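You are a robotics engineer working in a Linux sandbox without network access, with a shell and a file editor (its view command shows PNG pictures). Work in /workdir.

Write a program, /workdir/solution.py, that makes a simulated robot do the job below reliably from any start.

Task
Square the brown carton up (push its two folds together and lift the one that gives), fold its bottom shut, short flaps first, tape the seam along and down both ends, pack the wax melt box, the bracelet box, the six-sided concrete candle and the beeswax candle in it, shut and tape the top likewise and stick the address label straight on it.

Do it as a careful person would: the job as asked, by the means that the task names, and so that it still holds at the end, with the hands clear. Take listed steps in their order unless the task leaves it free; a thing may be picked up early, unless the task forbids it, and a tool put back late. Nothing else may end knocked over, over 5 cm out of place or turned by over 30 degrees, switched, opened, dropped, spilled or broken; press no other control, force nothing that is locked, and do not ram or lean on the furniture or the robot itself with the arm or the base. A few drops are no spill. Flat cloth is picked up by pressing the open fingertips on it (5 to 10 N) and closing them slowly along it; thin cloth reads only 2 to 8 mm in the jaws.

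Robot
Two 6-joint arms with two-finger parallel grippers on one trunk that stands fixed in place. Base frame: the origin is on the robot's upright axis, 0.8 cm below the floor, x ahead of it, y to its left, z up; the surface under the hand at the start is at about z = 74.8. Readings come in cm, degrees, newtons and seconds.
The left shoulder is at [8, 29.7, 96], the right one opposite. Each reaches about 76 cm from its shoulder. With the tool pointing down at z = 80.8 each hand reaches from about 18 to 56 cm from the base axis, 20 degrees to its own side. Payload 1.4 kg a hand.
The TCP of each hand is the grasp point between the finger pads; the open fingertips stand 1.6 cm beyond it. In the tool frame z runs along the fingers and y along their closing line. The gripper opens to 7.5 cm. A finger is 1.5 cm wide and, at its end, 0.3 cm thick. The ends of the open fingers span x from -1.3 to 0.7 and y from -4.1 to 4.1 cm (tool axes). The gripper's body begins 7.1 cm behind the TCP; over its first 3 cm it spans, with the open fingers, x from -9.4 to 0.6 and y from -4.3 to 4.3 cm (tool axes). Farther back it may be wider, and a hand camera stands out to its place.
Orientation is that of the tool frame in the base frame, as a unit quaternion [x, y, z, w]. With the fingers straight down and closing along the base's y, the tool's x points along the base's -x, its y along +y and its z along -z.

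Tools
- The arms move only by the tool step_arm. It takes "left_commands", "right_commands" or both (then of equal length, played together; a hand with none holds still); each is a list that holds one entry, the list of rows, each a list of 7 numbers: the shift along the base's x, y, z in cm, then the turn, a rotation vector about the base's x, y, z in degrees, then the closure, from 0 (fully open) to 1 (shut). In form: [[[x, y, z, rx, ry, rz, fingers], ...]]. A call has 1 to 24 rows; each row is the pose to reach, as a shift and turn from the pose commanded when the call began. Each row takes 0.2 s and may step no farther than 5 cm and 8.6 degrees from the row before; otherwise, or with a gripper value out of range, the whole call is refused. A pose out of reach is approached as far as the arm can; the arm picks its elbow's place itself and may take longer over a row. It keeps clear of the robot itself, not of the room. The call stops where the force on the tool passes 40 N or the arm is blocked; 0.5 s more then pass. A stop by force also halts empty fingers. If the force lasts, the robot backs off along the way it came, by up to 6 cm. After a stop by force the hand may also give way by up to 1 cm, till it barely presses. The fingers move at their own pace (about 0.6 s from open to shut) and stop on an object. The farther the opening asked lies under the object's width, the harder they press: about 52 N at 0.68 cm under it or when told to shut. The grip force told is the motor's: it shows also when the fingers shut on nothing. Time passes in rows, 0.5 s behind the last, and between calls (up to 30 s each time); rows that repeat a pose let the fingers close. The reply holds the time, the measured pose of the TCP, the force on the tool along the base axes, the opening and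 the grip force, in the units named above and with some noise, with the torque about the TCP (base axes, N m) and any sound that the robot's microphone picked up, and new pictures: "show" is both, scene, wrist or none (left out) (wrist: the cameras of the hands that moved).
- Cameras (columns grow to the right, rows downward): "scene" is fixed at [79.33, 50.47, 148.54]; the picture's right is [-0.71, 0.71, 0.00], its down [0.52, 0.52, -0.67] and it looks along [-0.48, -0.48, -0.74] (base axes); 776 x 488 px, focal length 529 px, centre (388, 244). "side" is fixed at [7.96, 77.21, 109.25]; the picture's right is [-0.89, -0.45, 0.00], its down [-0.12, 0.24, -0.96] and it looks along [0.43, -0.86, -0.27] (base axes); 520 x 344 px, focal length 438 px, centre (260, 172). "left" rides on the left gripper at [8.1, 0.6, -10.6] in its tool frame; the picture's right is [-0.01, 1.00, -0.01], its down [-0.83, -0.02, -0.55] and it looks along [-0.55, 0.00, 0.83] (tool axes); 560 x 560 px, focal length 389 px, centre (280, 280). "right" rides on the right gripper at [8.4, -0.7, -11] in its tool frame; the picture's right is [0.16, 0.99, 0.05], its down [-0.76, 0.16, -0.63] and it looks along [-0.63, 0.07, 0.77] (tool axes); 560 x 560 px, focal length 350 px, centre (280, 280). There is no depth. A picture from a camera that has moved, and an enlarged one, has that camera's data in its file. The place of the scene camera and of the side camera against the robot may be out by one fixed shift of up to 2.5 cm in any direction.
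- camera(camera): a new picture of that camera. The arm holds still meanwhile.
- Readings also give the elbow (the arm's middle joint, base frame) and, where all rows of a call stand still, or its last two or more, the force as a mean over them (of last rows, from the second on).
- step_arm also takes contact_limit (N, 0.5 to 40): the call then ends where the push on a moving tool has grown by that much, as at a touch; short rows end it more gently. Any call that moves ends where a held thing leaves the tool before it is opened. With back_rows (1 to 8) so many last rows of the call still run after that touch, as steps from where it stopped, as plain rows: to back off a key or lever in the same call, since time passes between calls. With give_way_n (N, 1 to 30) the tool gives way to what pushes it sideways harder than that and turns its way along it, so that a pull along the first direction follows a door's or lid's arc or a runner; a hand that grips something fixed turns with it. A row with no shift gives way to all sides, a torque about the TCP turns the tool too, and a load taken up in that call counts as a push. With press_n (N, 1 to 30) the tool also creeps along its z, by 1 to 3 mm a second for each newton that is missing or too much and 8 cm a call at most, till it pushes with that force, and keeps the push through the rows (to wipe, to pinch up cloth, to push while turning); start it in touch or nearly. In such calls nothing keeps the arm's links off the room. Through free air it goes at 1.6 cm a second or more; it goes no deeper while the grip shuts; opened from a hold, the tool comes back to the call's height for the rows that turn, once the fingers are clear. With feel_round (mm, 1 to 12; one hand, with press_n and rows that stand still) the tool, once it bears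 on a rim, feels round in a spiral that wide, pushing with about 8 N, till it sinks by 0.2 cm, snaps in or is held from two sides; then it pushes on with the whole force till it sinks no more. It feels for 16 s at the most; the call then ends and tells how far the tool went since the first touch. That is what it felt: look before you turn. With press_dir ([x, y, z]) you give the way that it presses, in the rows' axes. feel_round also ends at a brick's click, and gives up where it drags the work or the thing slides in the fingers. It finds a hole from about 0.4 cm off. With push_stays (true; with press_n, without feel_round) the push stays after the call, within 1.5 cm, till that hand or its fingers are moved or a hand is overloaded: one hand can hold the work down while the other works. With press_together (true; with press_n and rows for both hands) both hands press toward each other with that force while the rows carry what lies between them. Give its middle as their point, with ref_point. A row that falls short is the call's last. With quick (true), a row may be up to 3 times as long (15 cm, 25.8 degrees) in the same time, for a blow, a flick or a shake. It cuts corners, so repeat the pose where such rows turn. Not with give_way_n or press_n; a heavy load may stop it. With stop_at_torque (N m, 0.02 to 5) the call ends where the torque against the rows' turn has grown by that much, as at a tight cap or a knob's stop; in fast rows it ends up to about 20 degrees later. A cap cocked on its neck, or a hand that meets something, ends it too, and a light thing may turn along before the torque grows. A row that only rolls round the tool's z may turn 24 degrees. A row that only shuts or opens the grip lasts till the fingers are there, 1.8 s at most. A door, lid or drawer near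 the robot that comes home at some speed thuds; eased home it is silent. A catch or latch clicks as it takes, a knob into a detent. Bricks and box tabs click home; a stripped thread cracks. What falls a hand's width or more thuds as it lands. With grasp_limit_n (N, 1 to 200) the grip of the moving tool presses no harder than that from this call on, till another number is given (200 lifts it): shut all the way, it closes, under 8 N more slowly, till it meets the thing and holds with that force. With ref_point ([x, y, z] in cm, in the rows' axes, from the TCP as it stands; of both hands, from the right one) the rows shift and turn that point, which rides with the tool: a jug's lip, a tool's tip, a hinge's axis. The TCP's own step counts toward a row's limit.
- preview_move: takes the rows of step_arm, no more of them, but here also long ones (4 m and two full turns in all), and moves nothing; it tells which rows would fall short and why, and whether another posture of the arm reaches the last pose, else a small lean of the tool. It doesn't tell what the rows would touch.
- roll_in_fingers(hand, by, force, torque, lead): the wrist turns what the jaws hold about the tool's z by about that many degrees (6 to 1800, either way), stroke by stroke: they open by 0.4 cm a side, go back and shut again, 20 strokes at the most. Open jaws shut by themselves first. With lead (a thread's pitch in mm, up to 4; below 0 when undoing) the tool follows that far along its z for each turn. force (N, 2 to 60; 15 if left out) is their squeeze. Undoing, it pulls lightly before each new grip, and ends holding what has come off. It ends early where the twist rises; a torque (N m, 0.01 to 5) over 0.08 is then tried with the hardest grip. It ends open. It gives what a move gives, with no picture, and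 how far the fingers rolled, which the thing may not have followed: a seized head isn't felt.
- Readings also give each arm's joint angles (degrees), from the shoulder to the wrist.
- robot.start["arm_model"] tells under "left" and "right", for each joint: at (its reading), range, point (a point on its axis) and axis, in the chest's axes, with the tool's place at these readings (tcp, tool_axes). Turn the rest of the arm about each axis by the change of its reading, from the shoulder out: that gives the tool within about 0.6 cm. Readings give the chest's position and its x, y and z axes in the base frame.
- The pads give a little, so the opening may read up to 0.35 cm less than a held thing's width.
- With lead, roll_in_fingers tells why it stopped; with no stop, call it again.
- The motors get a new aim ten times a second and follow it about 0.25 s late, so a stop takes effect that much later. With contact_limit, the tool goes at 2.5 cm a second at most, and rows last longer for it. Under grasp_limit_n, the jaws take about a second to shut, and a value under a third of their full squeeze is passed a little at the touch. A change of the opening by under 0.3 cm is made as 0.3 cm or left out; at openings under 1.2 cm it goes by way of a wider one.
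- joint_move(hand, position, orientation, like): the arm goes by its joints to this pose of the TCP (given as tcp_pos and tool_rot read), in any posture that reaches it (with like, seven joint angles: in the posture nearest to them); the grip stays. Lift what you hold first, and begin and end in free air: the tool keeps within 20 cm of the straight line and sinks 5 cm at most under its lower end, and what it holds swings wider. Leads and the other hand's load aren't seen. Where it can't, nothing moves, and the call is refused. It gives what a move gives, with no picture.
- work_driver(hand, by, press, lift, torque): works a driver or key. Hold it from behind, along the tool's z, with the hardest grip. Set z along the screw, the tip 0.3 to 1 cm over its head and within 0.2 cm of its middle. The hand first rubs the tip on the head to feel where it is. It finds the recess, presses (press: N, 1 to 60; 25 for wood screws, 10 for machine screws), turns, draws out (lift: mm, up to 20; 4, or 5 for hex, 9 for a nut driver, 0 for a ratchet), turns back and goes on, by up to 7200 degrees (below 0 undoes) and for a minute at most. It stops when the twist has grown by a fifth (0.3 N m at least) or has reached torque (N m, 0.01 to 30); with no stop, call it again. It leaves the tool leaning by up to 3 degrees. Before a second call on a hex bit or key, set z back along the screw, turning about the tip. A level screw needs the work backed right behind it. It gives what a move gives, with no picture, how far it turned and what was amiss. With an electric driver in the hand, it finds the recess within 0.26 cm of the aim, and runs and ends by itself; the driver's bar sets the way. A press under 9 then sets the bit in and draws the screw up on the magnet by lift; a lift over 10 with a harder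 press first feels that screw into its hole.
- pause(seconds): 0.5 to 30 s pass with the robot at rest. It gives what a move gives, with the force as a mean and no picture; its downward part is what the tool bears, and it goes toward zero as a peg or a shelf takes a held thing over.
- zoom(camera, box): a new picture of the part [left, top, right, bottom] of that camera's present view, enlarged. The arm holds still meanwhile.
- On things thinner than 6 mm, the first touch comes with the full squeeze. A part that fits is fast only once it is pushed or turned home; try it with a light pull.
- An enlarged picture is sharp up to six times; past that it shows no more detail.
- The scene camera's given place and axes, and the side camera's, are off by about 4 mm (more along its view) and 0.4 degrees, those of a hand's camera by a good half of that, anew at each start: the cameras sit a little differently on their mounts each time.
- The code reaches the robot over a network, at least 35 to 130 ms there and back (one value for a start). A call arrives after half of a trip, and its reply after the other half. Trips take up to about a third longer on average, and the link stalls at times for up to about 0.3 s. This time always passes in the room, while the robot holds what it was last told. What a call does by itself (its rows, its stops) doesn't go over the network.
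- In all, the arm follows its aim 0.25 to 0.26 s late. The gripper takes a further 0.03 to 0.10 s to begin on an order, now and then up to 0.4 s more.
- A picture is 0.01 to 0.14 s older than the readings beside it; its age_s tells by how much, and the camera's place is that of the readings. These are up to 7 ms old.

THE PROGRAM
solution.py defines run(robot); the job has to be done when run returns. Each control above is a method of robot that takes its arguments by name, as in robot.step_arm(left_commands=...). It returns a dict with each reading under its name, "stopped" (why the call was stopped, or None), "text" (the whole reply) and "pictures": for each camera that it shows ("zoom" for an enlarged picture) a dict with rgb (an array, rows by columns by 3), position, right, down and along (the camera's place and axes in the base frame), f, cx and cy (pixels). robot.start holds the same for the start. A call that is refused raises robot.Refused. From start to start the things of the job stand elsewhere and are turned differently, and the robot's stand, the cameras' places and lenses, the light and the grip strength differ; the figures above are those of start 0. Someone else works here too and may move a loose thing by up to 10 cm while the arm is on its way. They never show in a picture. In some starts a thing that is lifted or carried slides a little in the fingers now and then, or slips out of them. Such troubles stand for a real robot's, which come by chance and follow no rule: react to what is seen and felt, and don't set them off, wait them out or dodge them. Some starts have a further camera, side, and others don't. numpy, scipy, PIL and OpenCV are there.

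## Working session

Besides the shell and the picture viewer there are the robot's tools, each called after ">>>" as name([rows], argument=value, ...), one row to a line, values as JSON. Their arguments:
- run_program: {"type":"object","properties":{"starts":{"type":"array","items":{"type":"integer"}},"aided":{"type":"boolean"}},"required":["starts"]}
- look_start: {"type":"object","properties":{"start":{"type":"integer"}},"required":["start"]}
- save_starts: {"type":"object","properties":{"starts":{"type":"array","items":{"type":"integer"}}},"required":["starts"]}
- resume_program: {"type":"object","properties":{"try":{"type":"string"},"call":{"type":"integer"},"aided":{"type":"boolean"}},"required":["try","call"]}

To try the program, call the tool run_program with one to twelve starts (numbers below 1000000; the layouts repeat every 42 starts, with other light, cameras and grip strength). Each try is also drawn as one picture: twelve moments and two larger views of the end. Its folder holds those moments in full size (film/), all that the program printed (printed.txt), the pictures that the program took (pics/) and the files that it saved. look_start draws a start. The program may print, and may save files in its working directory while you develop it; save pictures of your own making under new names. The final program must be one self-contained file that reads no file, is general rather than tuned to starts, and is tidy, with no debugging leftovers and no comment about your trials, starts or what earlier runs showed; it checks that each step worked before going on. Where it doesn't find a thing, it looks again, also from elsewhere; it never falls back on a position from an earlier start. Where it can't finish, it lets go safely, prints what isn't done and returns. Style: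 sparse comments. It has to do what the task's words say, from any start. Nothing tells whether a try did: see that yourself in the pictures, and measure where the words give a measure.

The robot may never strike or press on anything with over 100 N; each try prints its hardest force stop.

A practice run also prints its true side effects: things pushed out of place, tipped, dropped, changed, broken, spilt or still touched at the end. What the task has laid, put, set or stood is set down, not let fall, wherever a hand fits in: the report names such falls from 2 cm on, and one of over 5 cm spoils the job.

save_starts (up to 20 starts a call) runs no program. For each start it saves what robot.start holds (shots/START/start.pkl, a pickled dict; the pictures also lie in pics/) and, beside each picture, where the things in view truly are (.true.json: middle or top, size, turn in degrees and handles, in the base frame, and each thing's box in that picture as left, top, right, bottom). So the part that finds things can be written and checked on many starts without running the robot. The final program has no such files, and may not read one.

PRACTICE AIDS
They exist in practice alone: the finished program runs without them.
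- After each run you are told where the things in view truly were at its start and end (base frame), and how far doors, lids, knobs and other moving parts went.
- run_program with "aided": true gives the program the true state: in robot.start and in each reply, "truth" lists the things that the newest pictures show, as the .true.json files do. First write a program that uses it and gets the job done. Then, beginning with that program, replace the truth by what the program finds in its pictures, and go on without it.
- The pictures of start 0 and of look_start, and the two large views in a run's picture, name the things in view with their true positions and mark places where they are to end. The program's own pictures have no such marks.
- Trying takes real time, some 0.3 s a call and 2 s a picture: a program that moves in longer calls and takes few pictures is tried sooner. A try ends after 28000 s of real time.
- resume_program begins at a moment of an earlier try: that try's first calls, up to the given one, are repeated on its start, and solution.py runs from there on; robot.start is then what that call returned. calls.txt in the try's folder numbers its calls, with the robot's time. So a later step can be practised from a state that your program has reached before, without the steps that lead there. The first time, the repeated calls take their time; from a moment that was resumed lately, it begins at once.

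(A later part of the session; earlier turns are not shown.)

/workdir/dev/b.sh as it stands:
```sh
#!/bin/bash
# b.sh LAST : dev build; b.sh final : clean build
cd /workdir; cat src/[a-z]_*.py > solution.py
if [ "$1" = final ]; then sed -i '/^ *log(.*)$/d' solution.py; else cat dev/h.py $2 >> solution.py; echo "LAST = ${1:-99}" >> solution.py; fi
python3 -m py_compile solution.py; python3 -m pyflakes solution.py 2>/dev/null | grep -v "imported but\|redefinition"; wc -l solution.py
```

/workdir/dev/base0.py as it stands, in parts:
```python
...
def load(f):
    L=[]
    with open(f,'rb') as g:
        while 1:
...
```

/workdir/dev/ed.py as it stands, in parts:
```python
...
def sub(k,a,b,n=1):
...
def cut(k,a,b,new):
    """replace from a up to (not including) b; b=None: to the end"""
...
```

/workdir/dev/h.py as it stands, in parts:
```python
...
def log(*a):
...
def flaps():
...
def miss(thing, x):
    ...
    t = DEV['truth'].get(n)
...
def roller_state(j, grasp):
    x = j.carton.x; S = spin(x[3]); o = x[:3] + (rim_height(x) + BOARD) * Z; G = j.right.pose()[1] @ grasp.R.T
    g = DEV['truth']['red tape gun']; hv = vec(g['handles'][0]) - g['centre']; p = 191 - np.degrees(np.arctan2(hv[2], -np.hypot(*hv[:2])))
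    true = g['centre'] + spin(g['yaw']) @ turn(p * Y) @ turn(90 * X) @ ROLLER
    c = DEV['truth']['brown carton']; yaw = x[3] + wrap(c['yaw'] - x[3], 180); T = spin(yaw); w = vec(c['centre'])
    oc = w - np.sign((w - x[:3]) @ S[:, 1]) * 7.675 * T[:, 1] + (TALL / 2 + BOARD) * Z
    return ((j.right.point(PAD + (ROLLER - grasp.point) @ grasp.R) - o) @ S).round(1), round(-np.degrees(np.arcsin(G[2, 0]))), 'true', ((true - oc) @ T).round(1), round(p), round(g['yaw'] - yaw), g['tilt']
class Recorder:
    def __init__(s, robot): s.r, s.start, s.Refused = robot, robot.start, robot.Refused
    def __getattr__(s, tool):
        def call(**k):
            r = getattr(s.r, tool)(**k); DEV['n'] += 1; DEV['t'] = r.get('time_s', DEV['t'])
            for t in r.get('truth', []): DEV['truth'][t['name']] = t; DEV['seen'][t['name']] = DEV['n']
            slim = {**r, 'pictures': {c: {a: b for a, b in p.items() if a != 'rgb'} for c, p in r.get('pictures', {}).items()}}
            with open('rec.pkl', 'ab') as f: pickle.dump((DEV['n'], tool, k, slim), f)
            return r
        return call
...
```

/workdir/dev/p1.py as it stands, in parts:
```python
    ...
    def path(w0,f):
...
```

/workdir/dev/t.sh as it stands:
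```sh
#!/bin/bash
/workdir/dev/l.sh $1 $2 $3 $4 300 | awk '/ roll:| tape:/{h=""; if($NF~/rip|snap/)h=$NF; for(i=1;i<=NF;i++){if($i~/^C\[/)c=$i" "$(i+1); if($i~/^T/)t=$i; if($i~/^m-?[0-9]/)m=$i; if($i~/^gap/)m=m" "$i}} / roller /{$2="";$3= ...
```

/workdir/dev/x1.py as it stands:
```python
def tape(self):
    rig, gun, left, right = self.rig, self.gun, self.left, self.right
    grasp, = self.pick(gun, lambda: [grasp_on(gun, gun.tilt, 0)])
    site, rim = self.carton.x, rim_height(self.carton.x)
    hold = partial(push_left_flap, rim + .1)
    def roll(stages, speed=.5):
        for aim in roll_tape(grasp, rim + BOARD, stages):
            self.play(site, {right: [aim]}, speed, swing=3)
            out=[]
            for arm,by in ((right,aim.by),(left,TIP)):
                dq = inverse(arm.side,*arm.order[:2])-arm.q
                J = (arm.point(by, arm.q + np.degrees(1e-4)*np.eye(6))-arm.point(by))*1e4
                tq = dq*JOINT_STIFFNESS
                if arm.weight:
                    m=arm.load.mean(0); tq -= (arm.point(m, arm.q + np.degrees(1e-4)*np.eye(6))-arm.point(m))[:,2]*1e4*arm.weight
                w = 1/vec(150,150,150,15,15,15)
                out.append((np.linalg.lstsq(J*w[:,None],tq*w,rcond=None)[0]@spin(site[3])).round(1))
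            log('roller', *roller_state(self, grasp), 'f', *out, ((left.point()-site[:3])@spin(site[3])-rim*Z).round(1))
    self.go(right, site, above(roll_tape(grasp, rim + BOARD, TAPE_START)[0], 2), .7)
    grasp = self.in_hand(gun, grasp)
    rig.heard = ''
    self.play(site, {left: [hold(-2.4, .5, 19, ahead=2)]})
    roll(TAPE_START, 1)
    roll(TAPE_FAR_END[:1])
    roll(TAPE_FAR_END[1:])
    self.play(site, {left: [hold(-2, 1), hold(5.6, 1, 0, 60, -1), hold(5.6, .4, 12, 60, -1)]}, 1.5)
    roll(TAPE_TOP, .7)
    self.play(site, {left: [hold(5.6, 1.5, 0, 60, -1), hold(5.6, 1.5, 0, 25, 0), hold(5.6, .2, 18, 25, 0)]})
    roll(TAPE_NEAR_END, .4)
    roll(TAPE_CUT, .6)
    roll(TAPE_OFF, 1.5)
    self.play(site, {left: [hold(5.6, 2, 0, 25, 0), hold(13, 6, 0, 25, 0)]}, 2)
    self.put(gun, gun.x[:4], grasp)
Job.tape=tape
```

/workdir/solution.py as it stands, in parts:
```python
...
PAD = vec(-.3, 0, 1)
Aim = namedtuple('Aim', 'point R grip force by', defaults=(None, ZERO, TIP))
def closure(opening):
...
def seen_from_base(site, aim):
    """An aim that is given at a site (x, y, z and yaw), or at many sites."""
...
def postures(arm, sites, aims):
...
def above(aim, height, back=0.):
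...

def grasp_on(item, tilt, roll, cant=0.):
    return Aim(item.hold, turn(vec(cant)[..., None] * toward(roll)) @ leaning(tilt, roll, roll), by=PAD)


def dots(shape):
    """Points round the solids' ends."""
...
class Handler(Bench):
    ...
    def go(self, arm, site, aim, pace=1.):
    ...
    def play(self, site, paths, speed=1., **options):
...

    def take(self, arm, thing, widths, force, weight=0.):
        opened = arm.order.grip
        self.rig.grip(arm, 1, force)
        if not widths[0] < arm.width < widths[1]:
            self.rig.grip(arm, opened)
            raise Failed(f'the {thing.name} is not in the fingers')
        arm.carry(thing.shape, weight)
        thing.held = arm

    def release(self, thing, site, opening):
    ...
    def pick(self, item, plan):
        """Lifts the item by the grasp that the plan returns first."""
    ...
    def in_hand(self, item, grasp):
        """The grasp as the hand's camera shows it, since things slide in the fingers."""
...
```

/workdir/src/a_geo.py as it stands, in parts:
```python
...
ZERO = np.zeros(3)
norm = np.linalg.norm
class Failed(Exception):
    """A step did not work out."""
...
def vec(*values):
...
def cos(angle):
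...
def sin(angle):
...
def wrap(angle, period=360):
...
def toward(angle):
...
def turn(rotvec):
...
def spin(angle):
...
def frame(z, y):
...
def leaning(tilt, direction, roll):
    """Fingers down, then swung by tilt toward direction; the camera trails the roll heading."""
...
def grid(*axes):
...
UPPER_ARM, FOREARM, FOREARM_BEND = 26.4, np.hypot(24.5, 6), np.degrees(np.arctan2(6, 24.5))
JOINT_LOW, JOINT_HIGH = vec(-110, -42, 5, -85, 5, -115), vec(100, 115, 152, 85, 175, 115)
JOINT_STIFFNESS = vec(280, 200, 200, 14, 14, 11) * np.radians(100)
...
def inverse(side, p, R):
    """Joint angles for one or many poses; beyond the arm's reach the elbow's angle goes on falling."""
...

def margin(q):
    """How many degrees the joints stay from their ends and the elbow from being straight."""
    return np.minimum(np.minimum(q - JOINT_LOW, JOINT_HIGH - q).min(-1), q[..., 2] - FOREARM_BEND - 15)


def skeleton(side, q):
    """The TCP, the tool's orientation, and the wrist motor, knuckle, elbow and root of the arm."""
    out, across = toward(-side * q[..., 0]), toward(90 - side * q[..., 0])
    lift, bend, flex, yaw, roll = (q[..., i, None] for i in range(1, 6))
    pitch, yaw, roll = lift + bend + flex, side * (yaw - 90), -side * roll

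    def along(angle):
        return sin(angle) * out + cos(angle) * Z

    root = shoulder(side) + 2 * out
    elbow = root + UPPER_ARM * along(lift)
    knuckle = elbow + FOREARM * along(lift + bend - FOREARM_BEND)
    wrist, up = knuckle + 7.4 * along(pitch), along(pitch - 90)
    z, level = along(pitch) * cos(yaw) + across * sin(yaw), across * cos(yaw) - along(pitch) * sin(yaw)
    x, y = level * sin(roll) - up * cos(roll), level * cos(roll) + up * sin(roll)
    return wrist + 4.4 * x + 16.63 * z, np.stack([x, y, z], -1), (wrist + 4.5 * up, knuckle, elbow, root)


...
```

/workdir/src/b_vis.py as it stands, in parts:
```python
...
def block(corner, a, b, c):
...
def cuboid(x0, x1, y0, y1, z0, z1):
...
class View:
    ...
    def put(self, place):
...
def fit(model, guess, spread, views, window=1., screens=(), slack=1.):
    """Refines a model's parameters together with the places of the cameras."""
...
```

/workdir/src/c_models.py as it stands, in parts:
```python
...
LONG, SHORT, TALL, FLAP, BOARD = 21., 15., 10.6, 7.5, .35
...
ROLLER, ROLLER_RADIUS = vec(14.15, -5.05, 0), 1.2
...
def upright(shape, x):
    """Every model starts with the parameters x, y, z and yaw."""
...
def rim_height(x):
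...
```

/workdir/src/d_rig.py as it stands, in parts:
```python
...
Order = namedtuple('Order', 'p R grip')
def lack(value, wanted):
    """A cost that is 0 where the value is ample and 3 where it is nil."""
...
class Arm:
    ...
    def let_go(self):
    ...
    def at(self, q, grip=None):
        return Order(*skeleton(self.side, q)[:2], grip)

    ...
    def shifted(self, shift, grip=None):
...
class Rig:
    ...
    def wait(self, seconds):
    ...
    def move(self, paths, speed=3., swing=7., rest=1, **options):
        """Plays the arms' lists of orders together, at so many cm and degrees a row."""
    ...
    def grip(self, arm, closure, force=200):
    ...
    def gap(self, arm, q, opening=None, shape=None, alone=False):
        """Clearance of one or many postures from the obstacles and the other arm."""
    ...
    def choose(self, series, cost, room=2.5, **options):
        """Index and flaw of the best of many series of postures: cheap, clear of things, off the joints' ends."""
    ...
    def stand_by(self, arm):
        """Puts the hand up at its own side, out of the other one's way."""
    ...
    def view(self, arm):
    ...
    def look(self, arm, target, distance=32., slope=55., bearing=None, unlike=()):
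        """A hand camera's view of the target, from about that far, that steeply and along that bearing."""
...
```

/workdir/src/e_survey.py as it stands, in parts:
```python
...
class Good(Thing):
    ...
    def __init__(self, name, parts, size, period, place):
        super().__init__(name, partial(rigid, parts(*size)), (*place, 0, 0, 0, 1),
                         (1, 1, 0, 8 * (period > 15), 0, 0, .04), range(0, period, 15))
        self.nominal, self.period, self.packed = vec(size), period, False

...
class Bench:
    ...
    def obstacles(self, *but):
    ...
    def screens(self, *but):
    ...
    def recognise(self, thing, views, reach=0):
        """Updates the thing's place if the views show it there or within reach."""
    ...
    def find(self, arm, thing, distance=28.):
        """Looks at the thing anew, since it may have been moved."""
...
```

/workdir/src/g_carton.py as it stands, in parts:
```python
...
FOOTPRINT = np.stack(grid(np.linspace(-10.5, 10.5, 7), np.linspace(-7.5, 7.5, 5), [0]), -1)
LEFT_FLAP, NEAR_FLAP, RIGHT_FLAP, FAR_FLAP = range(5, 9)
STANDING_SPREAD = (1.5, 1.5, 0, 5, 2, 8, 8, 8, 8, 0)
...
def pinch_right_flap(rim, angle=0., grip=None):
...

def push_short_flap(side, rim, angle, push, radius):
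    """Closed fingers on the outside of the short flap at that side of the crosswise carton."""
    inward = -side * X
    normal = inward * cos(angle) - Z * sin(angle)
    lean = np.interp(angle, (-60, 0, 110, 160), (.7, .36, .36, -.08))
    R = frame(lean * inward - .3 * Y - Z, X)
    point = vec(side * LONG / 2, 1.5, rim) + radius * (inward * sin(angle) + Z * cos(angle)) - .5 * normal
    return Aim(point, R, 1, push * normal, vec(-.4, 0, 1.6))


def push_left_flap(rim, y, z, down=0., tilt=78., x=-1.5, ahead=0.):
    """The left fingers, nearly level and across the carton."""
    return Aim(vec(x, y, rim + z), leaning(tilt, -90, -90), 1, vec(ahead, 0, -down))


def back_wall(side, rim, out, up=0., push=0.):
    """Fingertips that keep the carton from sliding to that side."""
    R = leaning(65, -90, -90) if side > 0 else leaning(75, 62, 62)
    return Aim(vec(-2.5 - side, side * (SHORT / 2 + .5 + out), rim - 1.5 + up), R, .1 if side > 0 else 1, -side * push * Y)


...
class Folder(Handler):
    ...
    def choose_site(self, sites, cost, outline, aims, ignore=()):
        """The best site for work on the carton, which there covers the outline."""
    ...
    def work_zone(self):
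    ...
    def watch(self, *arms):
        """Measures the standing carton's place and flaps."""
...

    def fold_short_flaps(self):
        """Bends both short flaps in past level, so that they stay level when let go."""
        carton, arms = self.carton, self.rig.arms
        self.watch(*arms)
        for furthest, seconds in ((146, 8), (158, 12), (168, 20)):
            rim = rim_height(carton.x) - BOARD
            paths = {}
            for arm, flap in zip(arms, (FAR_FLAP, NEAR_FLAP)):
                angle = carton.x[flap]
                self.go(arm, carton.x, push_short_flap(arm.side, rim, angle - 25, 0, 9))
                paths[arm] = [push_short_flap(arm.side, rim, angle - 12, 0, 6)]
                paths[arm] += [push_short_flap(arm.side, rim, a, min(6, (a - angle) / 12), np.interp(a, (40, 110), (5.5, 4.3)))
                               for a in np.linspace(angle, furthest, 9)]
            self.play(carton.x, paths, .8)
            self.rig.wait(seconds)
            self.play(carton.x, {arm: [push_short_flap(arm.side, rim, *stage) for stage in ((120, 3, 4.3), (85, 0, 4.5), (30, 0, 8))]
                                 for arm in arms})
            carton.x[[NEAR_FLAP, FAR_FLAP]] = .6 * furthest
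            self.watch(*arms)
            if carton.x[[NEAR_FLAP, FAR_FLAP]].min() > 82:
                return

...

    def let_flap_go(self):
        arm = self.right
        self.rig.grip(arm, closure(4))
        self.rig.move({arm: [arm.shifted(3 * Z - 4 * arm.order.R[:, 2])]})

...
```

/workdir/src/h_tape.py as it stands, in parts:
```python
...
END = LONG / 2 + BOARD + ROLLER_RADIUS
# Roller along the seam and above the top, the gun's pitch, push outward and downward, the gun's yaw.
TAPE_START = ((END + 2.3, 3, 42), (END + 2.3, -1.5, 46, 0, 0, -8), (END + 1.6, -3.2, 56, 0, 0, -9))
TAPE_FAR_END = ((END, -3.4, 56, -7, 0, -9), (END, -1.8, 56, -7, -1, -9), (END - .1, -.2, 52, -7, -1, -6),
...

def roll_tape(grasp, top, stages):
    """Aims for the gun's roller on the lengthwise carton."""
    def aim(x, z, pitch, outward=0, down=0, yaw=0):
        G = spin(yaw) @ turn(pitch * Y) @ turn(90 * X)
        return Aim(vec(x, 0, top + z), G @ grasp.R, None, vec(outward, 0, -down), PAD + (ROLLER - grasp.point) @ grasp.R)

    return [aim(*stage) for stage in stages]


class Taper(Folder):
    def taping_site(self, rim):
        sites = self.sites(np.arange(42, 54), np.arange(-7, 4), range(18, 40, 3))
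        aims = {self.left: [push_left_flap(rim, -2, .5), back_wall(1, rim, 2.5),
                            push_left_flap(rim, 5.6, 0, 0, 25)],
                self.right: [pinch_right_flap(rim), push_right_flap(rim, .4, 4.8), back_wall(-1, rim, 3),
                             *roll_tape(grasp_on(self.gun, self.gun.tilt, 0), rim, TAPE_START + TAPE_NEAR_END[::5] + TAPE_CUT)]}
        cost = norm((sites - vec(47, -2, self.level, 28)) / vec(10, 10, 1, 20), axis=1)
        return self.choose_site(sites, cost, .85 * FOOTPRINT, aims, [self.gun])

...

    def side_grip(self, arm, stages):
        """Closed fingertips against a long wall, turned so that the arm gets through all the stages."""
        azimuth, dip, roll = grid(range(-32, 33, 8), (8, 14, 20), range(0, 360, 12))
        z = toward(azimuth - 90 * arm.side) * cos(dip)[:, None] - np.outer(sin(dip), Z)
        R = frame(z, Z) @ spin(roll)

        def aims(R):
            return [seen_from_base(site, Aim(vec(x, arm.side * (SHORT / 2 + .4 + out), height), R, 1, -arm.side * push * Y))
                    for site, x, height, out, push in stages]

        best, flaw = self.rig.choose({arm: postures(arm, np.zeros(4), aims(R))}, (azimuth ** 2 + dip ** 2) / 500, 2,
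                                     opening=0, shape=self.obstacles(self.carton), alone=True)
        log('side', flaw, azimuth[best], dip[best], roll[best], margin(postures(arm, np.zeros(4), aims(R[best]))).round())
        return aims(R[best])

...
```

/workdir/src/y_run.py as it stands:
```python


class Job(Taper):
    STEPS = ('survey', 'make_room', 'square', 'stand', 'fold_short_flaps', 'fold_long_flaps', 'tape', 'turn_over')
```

```bash
cd /workdir
python3 - <<'E'
import sys; sys.path.insert(0,'dev')
from ed import *
sub('d',"        return Order(*skeleton(self.side, q)[:2], grip)","        return Order(*skeleton(self.side, np.clip(q, JOINT_LOW - 3.5, JOINT_HIGH + 3.5))[:2], grip)")
sub('a',"vec(-110, -42, 5, -85, 5, -115)","vec(-110, -42, 28, -85, 5, -115)")
cut('a','def margin(q)','def skeleton','''def margin(q):
    """How many degrees the joints stay from their ends."""
    return np.minimum(q - JOINT_LOW, JOINT_HIGH - q).min(-1)


''')
sub('f','''def grasp_on(item, tilt, roll, cant=0.):
    return Aim(item.hold, turn(vec(cant)[..., None] * toward(roll)) @ leaning(tilt, roll, roll), by=PAD)''',
'''def grasp_on(item, tilt, roll, cant=0., along=0.):
    cant, along = (vec(value)[..., None] * toward(roll) for value in (cant, along))
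    return Aim(item.hold + along, turn(cant) @ leaning(tilt, roll, roll), by=PAD)''')
sub('f',"    def take(self",'''    def settle(self, arm, site, aim, tolerance=.2):
        """Makes up for the arm's lag, and returns the site as it then has to be ordered."""
        wanted, site = seen_from_base(site, aim).point, site[:4].copy()
        for _ in range(3):
            lag = wanted - arm.point(aim.by)
            if norm(lag) < tolerance:
                break
            site[:3] += .8 * np.clip(lag, -1, 1)
            self.play(site, {arm: [aim]})
        return site

    def take(self''')
cut('g','def push_short_flap','def push_left_flap','''def push_short_flap(side, rim, angle, push, radius, face=1):
    """Closed fingers on the outer (1) or inner (-1) face of the short flap at that side of the crosswise carton."""
    inward = -side * X
    normal = face * (inward * cos(angle) - Z * sin(angle))
    lean = np.interp(angle, (-60, 0, 110, 160), (.7, .36, .36, -.08)) * (face > 0)
    R = frame(lean * inward - .3 * Y - Z, X)
    point = vec(side * LONG / 2, 1.5, rim) + radius * (inward * sin(angle) + Z * cos(angle)) - .5 * normal
    return Aim(point, R, 1, push * normal, vec(-.4, 0, 1.6))


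def span_short_flaps(rim, up, down=0.):
    """The left fingertips on the far short flap, and the heel of that hand on the near one."""
    return Aim(vec(0, 1.5, rim + up), turn(-5 * X) @ leaning(39, 0, 180), 1, -down * Z, vec(-5.4, 0, -1.8))


''')
sub('g','''def back_wall(''','''def plough_left_flap(rim):
    """Pushing slantwise down, since a level push would roll the carton over."""
    return [push_left_flap(rim, y, z, down, 50) for y, z, down in ((11, 6, 0), (8.2, 6, 0), (5.5, 5.6, 2), (1.5, 4.5, 1))]


def back_wall(''')
sub('g',"leaning(75, 62, 62)","leaning(75, 60, 60)")
cut('g','    def fold_short_flaps','    def let_flap_go','''    def bend_short_flaps(self, furthest, seconds):
        carton, arms = self.carton, self.rig.arms
        rim, paths = rim_height(carton.x) - BOARD, {}
        for arm, flap in zip(arms, (FAR_FLAP, NEAR_FLAP)):
            angle, push = carton.x[flap], partial(push_short_flap, arm.side, rim)
            self.go(arm, carton.x, push(angle - 25, 0, 9.5))
            paths[arm] = [push(angle - 14, 0, 6.5)] + [push(a, min(6, (a - angle) / 12), np.interp(a, (40, 110), (5.5, 4.3)))
                                                       for a in np.linspace(angle, furthest, 9)]
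        self.play(carton.x, paths, .8)
        self.rig.wait(seconds)
        back = ((.8 * furthest, 3, 4.3), (.57 * furthest, 0, 4.5), (25, 0, 8))
        self.play(carton.x, {arm: [push_short_flap(arm.side, rim, *stage) for stage in back] for arm in arms})
        carton.x[[NEAR_FLAP, FAR_FLAP]] = .61 * furthest
        self.watch(*arms)
        return carton.x[[NEAR_FLAP, FAR_FLAP]].min()

    def fold_short_flaps(self):
        """Bends them far past level, so that they stay level when let go."""
        self.watch(*self.rig.arms)
        if not any(self.bend_short_flaps(*bend) > 82 for bend in ((148, 8), (158, 12), (168, 20))):
            raise Failed('the short flaps do not stay folded')

    def carry(self, goal):
        """Moves the standing carton by its right flap."""
        carton, arm = self.carton, self.right
        for attempt in range(4):
            off = wrap(goal - carton.x[:4])
            if norm(off[:2]) < 1.5 + attempt / 4 and abs(off[3]) < 5 + attempt:
                return
            grasp = pinch_right_flap(rim_height(carton.x), carton.x[RIGHT_FLAP])
            self.rig.stand_by(self.left)
            self.go(arm, carton.x, above(grasp, 3, 4)._replace(grip=closure(5)))
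            self.play(carton.x, {arm: [grasp]}, 2)
            self.take(arm, carton, (.15, .7), 30)
            way = [seen_from_base(carton.x[:4] + f * off, above(grasp, .5)) for f in np.linspace(0, 1, 8)]
            self.play(np.zeros(4), {arm: [*way, seen_from_base(goal, grasp)]}, 1.2, swing=4, rest=2)
            self.settle(arm, goal, grasp, .8)
            self.rig.move({arm: [Order(*arm.told, None)]}, 1)
            self.release(carton, goal, 4)
            self.rig.move({arm: [arm.shifted(3 * Z - 4 * arm.order.R[:, 2])]})
            self.watch(*self.rig.arms)
        raise Failed('the carton does not get to its place')

''')
cut('g','    def let_flap_go',None,'''    def crease_left_flap(self, rim):
        """Folds that flap once while the right hand backs the light carton; then the left hand backs it."""
        site, left, right = self.carton.x, self.left, self.right
        start, *plough = plough_left_flap(rim)
        near = partial(push_left_flap, rim)
        self.go(right, site, back_wall(-1, rim, 3))
        self.play(site, {right: [back_wall(-1, rim, 0)]})
        self.go(left, site, start)
        self.play(site, {left: plough + [near(1, .6, 3, 55), near(1.3, .5, 7, 55)],
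                         right: [back_wall(-1, rim, 0, 0, push) for push in (0, 4, 3, 0, 0)]}, .7, rest=10)
        self.play(site, {left: [near(2.6, 3, 0, 55), near(7.6, 5, 0, 60), back_wall(1, rim, 2.5, 4),
                                back_wall(1, rim, 2.5), back_wall(1, rim, -.3)],
                         right: [back_wall(-1, rim, 3)] * 5}, 1.5)
        site[LEFT_FLAP] = 50

    def fold_long_flaps(self, hold_short_flaps=False):
        """Ends with the left fingers across both flaps."""
        carton, left, right = self.carton, self.left, self.right
        rim = rim_height(carton.x) + .1
        self.carry(self.taping_site(rim))
        site, near, far = carton.x, partial(push_left_flap, rim), partial(push_right_flap, rim)
        if hold_short_flaps:
            self.rig.stand_by(right)
            self.go(left, site, span_short_flaps(rim, 9))
            self.play(site, {left: [span_short_flaps(rim, 3.5), span_short_flaps(rim, -.4, 7)]}, .8, rest=3)
        else:
            self.crease_left_flap(rim)
        self.go(right, site, far(-11.3, 5.8))
        self.play(site, {right: [far(-8, 5.8), far(-3.3, 5.1, 1)]}, .7)
        if hold_short_flaps:
            self.play(site, {left: [span_short_flaps(rim, 1), span_short_flaps(rim, 10)]}, 1.5)
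        self.play(site, {right: [far(.4, 4.8), far(-.1, 2.5, 2), far(-1.6, .6, 7), far(-3.4, .6, 10)]}, .8)
        site[[NEAR_FLAP, RIGHT_FLAP, FAR_FLAP]] = 90
        if hold_short_flaps:
            self.go(left, site, plough_left_flap(rim)[0])
            self.play(site, {left: plough_left_flap(rim)}, .7)
        else:
            self.play(site, {left: [back_wall(1, rim, 2.5, 1), near(9.6, 7, 0, 60), near(.6, 7.5, 0, 70)]}, 2)
        self.play(site, {left: [near(-1.6, 4), near(-2.4, .6, 3), near(-2.4, -.1, 14)]}, .8)
        self.play(site, {right: [far(-3.4, .6), far(-4, 4), far(-7.6, 10)]}, 1.5)
        site[LEFT_FLAP] = 90
        self.watch(right)
        if carton.x[[LEFT_FLAP, RIGHT_FLAP]].min() < 78:
            raise Failed('the long flaps are not shut')
''')
cut('h','TAPE_START = ','def roll_tape','''TAPE_START = ((END + 2.5, 3, 37), (END + 2.5, -1.2, 45, 0, 0, -8), (END + 1.5, -3.1, 53, 0, 0, -9))
TAPE_FAR_END = ((END + .3, -3.3, 56, -7, 0, -9), (END + .3, -1.5, 56, -7, 0, -9))
TAPE_FAR_EDGE = ((END, .1, 52, -7, -1, -6), (END - .4, .9, 49, -6, 0, -3), (END - 2, 1.2, 46, -5.5, 3))
TAPE_TOP = tuple((x, ROLLER_RADIUS - .3, pitch, -4.5, 6)
                 for x, pitch in ((8, 45), (6, 45), (2, 43), (-2, 40), (-5.5, 33), (-9, 27)))
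TAPE_NEAR_EDGE = ((-10.3, .9, 25, -3, 4), (-END, .6, 25, -2, 1), (-END - .1, -.4, 25))
TAPE_NEAR_END = ((-END + .3, -.8, 25, 6, 1), (-END + .3, -2.6, 25, 7.5, 2), (-END + .3, -5.1, 25, 7.5, 3))
TAPE_CUT = ((-END + .6, -5.1, 40, 7.5, 2), (-END + .8, -5, 50, 7, 2), (-END + .4, -5, 58, 6, 3))
TAPE_OFF = ((-15.5, -5, 52),)


''')
sub('h',"TAPE_START + TAPE_NEAR_END[::5] + TAPE_CUT)]}","TAPE_START + TAPE_NEAR_EDGE + TAPE_OFF)]}")
cut('h',"        site, rim = self.carton.x, rim_height(self.carton.x)","    def side_grip",'''        site, rim = self.carton.x, rim_height(self.carton.x)
        hold, track = partial(push_left_flap, rim + .1), site[:4].copy()

        def roll(stages, face=ZERO, speed=.6):
            """Keeps to the seam, and takes the face that the roller presses on to be where it is felt."""
            for aim in roll_tape(grasp, rim + BOARD, stages):
                self.play(track, {right: [aim]}, speed, swing=3)
                S = spin(site[3])
                off = (right.point(aim.by) - site[:3]) @ S - aim.point
                shift = (track - site[:4])[:3] @ S * (1 - face) + .8 * off * face - .6 * off * Y
                track[:3] = site[:3] + S @ np.clip(shift, -1.2, 1.2)
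                log('roller', *roller_state(self, grasp), shift.round(1))

        self.go(right, site, roll_tape(grasp, rim + BOARD, TAPE_START)[0], .7)
        grasp = self.in_hand(gun, grasp)
        rig.heard = ''
        roll(TAPE_START, speed=1)
        self.play(site, {left: [hold(-2.4, -.5, 18, ahead=2)]})
        roll(TAPE_FAR_END, X)
        roll(TAPE_FAR_EDGE)
        roll(TAPE_TOP[:2], Z)
        self.play(site, {left: [hold(-2.4, .6, 2), hold(-2, 1.5), hold(5.6, 1.5, 0, 60, -1), hold(5.6, 0, 12, 60, -1)]}, 1.5)
        roll(TAPE_TOP[2:], Z)
        self.play(site, {left: [hold(5.6, 1.5, 0, 60, -1), hold(5.6, 1.5, 0, 25, 0), hold(5.6, -.3, 15, 25, 0)]})
        roll(TAPE_NEAR_EDGE)
        roll(TAPE_NEAR_END, X)
        roll(TAPE_CUT)
        roll(TAPE_OFF, speed=1.5)
        self.play(site, {left: [hold(5.6, 2, 0, 25, 0), hold(13, 6, 0, 25, 0)]}, 2)
        self.put(gun, gun.x[:4], grasp)

''')
open('src/i_pack.py','w').write('''

# ---------------------------------------------------------------- packing and labelling

FLOOR = 2 * BOARD
SPREAD_FLAP = ((15, 0, 5.5), (0, 0, 5.5), (-20, 2, 5.5), (-45, 4, 5.3), (-70, 5, 5), (-95, 6, 4.5), (-110, 7, 4.3))
LABEL_SPOT = vec(-1, -3, 0)


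def pinch_label(azimuth, dip, flip):
    """Level jaws on the free end of the label, at the corner that they come from."""
    z = toward(azimuth) * cos(dip)[..., None] - np.multiply.outer(sin(dip), Z)
    point = -5.6 * X - np.multiply.outer(np.clip(azimuth / 13, -2.6, 2.6), Y)
    return Aim(point, frame(z, np.multiply.outer(flip, Z)), by=ZERO)


def lay_label(grasp, dip, top, height):
    return grasp._replace(point=grasp.point + LABEL_SPOT + (top + height) * Z, R=turn(np.multiply.outer(18 - dip, Y)) @ grasp.R)


def press_label(top, x, z, down=0.):
    return Aim(LABEL_SPOT + vec(x, 0, top + z), leaning(35, -70, -70), 1, -down * Z)


class Packer(Taper):
    def packing_site(self):
        sites = self.sites(range(36, 52), range(-4, 13), range(40, 86, 5))
        aims = {arm: [push_short_flap(arm.side, TALL, *stage) for stage in ((-110, 0, 4.3, -1), (-85, 0, 9.5), (100, 0, 4.3))]
                for arm in self.rig.arms}
        aims[self.right] += [pinch_right_flap(TALL), above(pinch_right_flap(TALL), 5)]
        aims[self.left] += [Aim(vec(5 * end, 0, z), leaning(-12, 90 + 90 * end, 90 + 90 * end)) for end in (-1, 1) for z in (2, 19)]
        cost = norm((sites - vec(44, 2, self.level, 45)) / vec(10, 10, 1, 30), axis=1)
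        return self.choose_site(sites, cost, FOOTPRINT, aims)

    def open_top(self):
        """Bends the short flaps outward, which leaves room for the hand."""
        carton, arms = self.carton, self.rig.arms
        self.carry(self.packing_site())

        def both(*stages):
            return {arm: [push_short_flap(arm.side, TALL, *stage, -1) for stage in stages] for arm in arms}

        for _ in range(3):
            for arm, (aim,) in both((20, 0, 10)).items():
                self.go(arm, carton.x, aim)
            self.play(carton.x, both(*SPREAD_FLAP), .7)
            self.rig.wait(6)
            self.play(carton.x, both((-80, 0, 4.5), (-40, 0, 6), (-20, 0, 10)), 1.5)
            carton.x[[NEAR_FLAP, FAR_FLAP]] = -60
            self.watch(*arms)
            if carton.x[[NEAR_FLAP, FAR_FLAP]].max() < -45:
                return
        raise Failed('the top flaps do not stay open')

    def slot(self, good):
        """The boxes go on each other at the far end, the concrete candle to the near end, the tall one between."""
        lower, upper, concrete, _ = self.goods
        furthest = LONG / 2 - .7 - good.length / 2
        if good is lower:
            return vec(furthest, -.5, FLOOR)
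        if good is upper:
            return vec(min(furthest, lower.packed[0] + .3), lower.packed[1], FLOOR + lower.height)
        if good is concrete:
            return vec(-furthest, -1.4, FLOOR)
        spots = np.stack(grid(np.arange(-5, 1, .2), [1.4], [FLOOR]), -1)
        gaps = [box.packed[0] - box.length / 2 - spots[:, 0] for box in (lower, upper)]
        return spots[np.min(gaps + [norm(spots - concrete.packed[:3], axis=1) - concrete.length / 2], 0).argmax()]

    def in_carton(self, slot):
        site = self.carton.x
        return np.concatenate([site[:3] + slot[..., :3] @ spin(site[3]).T, site[3] + slot[..., 3:]], -1)

    def plan_packing(self, good):
        """A grasp, the grasp as it sets the good down, and the good's slot."""
        arm, box = self.left, good.period == 180
        tilts, alongs = grid(range(-25, 16, 5), np.linspace(0, .33, 4) * good.length if box else [0])
        rolls, cants = grid(range(0, 360, good.period), (0, -10, 10) if box else [0])
        up = grasp_on(good, *np.broadcast_arrays(tilts[:, None], rolls, cants, alongs[:, None]))
        q = postures(arm, good.x, [up, above(up, 6)])
        picks = lack(margin(q).min(-1), 10) + lack(self.rig.gap(arm, q, 7, self.screens(good)).min(-1), 1) + abs(cants) / 20
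        g, way, x, y = grid(range(len(tilts)), np.add.outer((0, 180), [0] if box else (0, -10, 10)), (0, -.3), (0, -.5, .5))
        g = g.astype(int)
        k, ideal = picks.argmin(1)[g], self.slot(good)
        slots = np.c_[ideal + np.c_[x * np.sign(ideal[0]), y, 0 * x], way - rolls[k]]
        down = grasp_on(good, tilts[g], rolls[k], 0, alongs[g])
        q = postures(arm, self.in_carton(slots), [above(down, height) for height in (0, 4, 8, 12)])
        cost = picks.min(1)[g] + abs(x) + abs(y) / 2 + alongs[g] / 10 + abs(tilts[g]) / 100
        best, flaw = self.rig.choose({arm: q}, cost, 1.3, opening=good.width + .6, shape=self.screens(good), alone=True)
        g, k = g[best], k[best]
        log('pack', good.name, slots[best], 'flaw %.1f pick %.1f' % (flaw, picks[g, k]), margin(q[best]).round(), self.rig.gap(arm, q[best], good.width + .6, self.screens(good), True), tilts[g], alongs[g], cants[k])
        if picks[g, k] + flaw > 3 and not good.restaged:
            good.restaged = True
            return self.shift(good, np.vstack([self.work_zone(), dots(self.carton.shape) * (X + Y)]))
        return (*(grasp_on(good, tilts[g], rolls[k], cant, alongs[g]) for cant in (cants[k], 0)), slots[best])

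    def follow_carton(self):
        for good in self.goods:
            if good.packed is not None:
                good.x[:4] = self.in_carton(good.packed)

    def pack_one(self, good):
        carton, arm = self.carton, self.left
        _, grasp, slot = self.pick(good, lambda: self.plan_packing(good))
        for _ in range(3):
            before = carton.x
            self.go(arm, self.in_carton(slot), above(grasp, 12.5 - slot[2]), .7)
            self.watch()
            if norm((carton.x - before)[:2]) < 1:
                break
        grasp = self.in_hand(good, grasp)
        found = fit(standing_carton, carton.x, STANDING_SPREAD, [self.rig.view(arm)], .8, slack=.3)
        log('refine', found.evidence, found.x - carton.x, miss(carton, found.x))
        if found.evidence > .35:
            carton.x = found.x
        self.follow_carton()
        site, hover = self.in_carton(slot), above(grasp, 11.5 - slot[2])
        self.play(site, {arm: [hover]})
        track = self.settle(arm, site, hover)
        self.play(track, {arm: [above(grasp, .25)]}, contact_limit=22)
        self.release(good, site, good.width + 1)
        good.packed = slot
        self.play(track, {arm: [hover]}, 1.5)
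        if not self.recognise(good, [self.rig.view(arm), self.rig.look(arm, good.middle, 30, 75)], 3):
            raise Failed(f'the {good.name} is not where it was set down')
        good.packed = np.r_[(good.x[:3] - carton.x[:3]) @ spin(carton.x[3]), good.x[3] - carton.x[3]]
        log('packed', good.packed, slot)

    def pack(self):
        self.rig.stand_by(self.right)
        for good in self.goods:
            if good.packed is None:
                self.pack_one(good)

    def fold_top_short_flaps(self):
        self.watch(*self.rig.arms)
        if not any(self.bend_short_flaps(angle, 8) > 52 for angle in (100, 106, 110)):
            raise Failed('the short flaps do not stay folded')

    def fold_top_long_flaps(self):
        self.fold_long_flaps(True)

    def plan_label(self, top):
        arm = self.right
        azimuth, dip, flip = grid(range(-50, 61, 5), (8, 12, 16, 22), (1, -1))
        grasp = pinch_label(azimuth, dip, flip)
        q = np.concatenate([postures(arm, self.feeder.x, [grasp, above(grasp, 0, 3.5), above(grasp, 8, 3)]),
                            postures(arm, self.carton.x, [above(lay_label(grasp, dip, top, 2.5), 0, back) for back in (0, 7)])], 1)
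        best, flaw = self.rig.choose({arm: q}, abs(azimuth - 25) / 60 + abs(dip - 12) / 12, 1.5, opening=2,
                                     shape=self.obstacles(self.feeder, self.carton), alone=True)
        log('label', flaw, azimuth[best], dip[best], flip[best], margin(q[best]).round(), self.rig.gap(arm, q[best], 2, self.carton.shape, True))
        return pinch_label(azimuth[best], dip[best], flip[best]), dip[best]

    def label(self):
        rig, feeder, left, right = self.rig, self.feeder, self.left, self.right
        self.watch(left)
        site, top = self.carton.x, rim_height(self.carton.x) + BOARD
        self.find(right, feeder)
        grasp, dip = self.plan_label(top)
        self.go(right, feeder.x, above(grasp, 0, 4)._replace(grip=closure(2)))
        track = self.settle(right, feeder.x, above(grasp, 0, 4))
        self.play(track, {right: [grasp]})
        rig.grip(right, 1, 20)
        self.play(track, {right: [above(grasp, 2, 1)]}, .5)
        self.play(track, {right: [above(grasp, 8, 3)]})
        right.carry(upright([cuboid(-4, 5.7, -3.8, 3.8, 4, 8)], feeder.x))
        lay, press = partial(lay_label, grasp, dip, top), partial(press_label, top)
        self.go(right, site, lay(8), .6)
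        track = self.settle(right, site, lay(8))
        self.play(track, {right: [lay(2.5)]}, .6)
        self.go(left, site, press(3, 5))
        self.play(site, {left: [press(3, 0), press(3, 0, 8), press(3, 2), press(0, 2)]}, .7)
        right.let_go()
        self.play(site, {left: [press(0, 0), press(0, 0, 12)], right: [lay(2.5)._replace(grip=.85)] * 2}, .7)
        self.play(site, {right: [above(lay(2.2), -1, 4), above(lay(2.2), 0, 7)]}, .6)
        self.play(site, {left: [press(0, 2), press(-4, 2), press(-4, 0), press(-4, 0, 10), press(-4, 5)]}, .7)
        rig.stand_by(right)
        self.watch(left)
        rig.stand_by(left)
''')
sub('e',"self.nominal, self.period, self.packed = vec(size), period, False","self.nominal, self.period, self.packed, self.restaged = vec(size), period, None, False")
open('src/y_run.py','w').write('''

class Job(Packer):
    STEPS = ('survey', 'make_room', 'square', 'stand', 'fold_short_flaps', 'fold_long_flaps', 'tape', 'turn_over',
             'open_top', 'pack', 'fold_top_short_flaps', 'fold_top_long_flaps', 'tape', 'label')
''')
sub('dev/h.py',"round(g['yaw'] - yaw), g['tilt']","round(g['yaw'] - yaw), g['tilt'], 'f', push_estimate(j.right, PAD + (ROLLER - grasp.point) @ grasp.R, x[3])")
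sub('dev/h.py',"class Recorder:",'''def push_estimate(arm, by, yaw):
    nudged = arm.q + np.degrees(1e-4) * np.eye(6); J = (arm.point(by, nudged) - arm.point(by)) * 1e4
    tq = (inverse(arm.side, *arm.order[:2]) - arm.q) * JOINT_STIFFNESS
    if arm.weight: m = arm.load.mean(0); tq -= (arm.point(m, nudged) - arm.point(m))[:, 2] * 1e4 * arm.weight
    w = 1 / vec(150, 150, 150, 15, 15, 15)
    return (np.linalg.lstsq(J * w[:, None], tq * w, rcond=None)[0] @ spin(yaw)).round().astype(int)
class Recorder:''')
E
dev/b.sh 99; cat /tmp/t5.py; cat /tmp/t4.py
```

```text
1952 solution.py
__name__='x'
exec(open('/tmp/lay.py').read())
def kin(s):
    f=Fake(start=pickle.load(open(f'/workdir/runs/057_start{s}/start.pkl','rb'))); j=load_job(f'/tmp/job_{s}.pkl',f); j.rig.robot=f; f.rig=j.rig
    return j
Bench.recognise=lambda *a,**k:True
Rig.view=lambda *a:None
_take=Handler.take
Handler.take=lambda s,arm,th,w,*a:_take(s,arm,th,(-1,9),*a)
_coax=Handler.coax
def coax(s,g): _coax(s,g); g.x[:3]-=4*unit((g.x[:3]-shoulder(1))*[1,1,0])
Handler.coax=coax
def wt(s): s.carton.x[4]=90
Folder.watch_tube=wt
Folder.watch=lambda s,*arms:[s.rig.look(a,s.carton.x[:3]+rim_height(s.carton.x)*Z,32,50) for a in arms]
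Handler.in_hand=lambda s,i,g:g
roller_state=lambda *a:()
_sb=Rig.stand_by
ims=[]
for s in sys.argv[1:]:
    j=kin(s); print('##',s,j.carton.x); t=time.time(); t0=DEV['t']
    S=[(j.screens(),(190,190,190)),(j.fixed,(0,0,0))]
    try:
        j.make_room()
        def sb(r,arm):
            j.carton.x[:4]=j.goal; _sb(r,arm)
        Rig.stand_by=sb
        j.drag(); Rig.stand_by=_sb; S+=[(j.screens(),(200,0,0))]; j.break_open(0); j.carton.x[4]=40; j.square(); j.stand(); j.fold_short_flaps(); j.fold_long_flaps(); j.tape(); j.turn_over(); S+=[(j.carton.shape,(0,0,255))]
    except Failed as e: print('FAILED',e,[f.name for f in traceback.extract_tb(e.__traceback__)])
    Rig.stand_by=_sb
    print(round(time.time()-t),round(DEV['t']-t0)); ims.append(top(S,s))
montage(ims,'/workdir/view/a.png',3,1)
exec(open('/workdir/dev/vlib.py').read())
for s in sys.argv[1:]:
    DEV['truth']={}; print('##',s)
    j=fake_job(d=f'/workdir/runs/057_start{s}'); t=time.time(); j.rig.travel=lambda *a:j.rig.wait(1)
    try: j.survey()
    except IndexError: print('needs more views'); continue
    print(round(time.time()-t)); del j.rig.travel; j.rig.robot=None
    Saver(open(f'/tmp/job_{s}.pkl','wb')).dump((j,DEV))
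```

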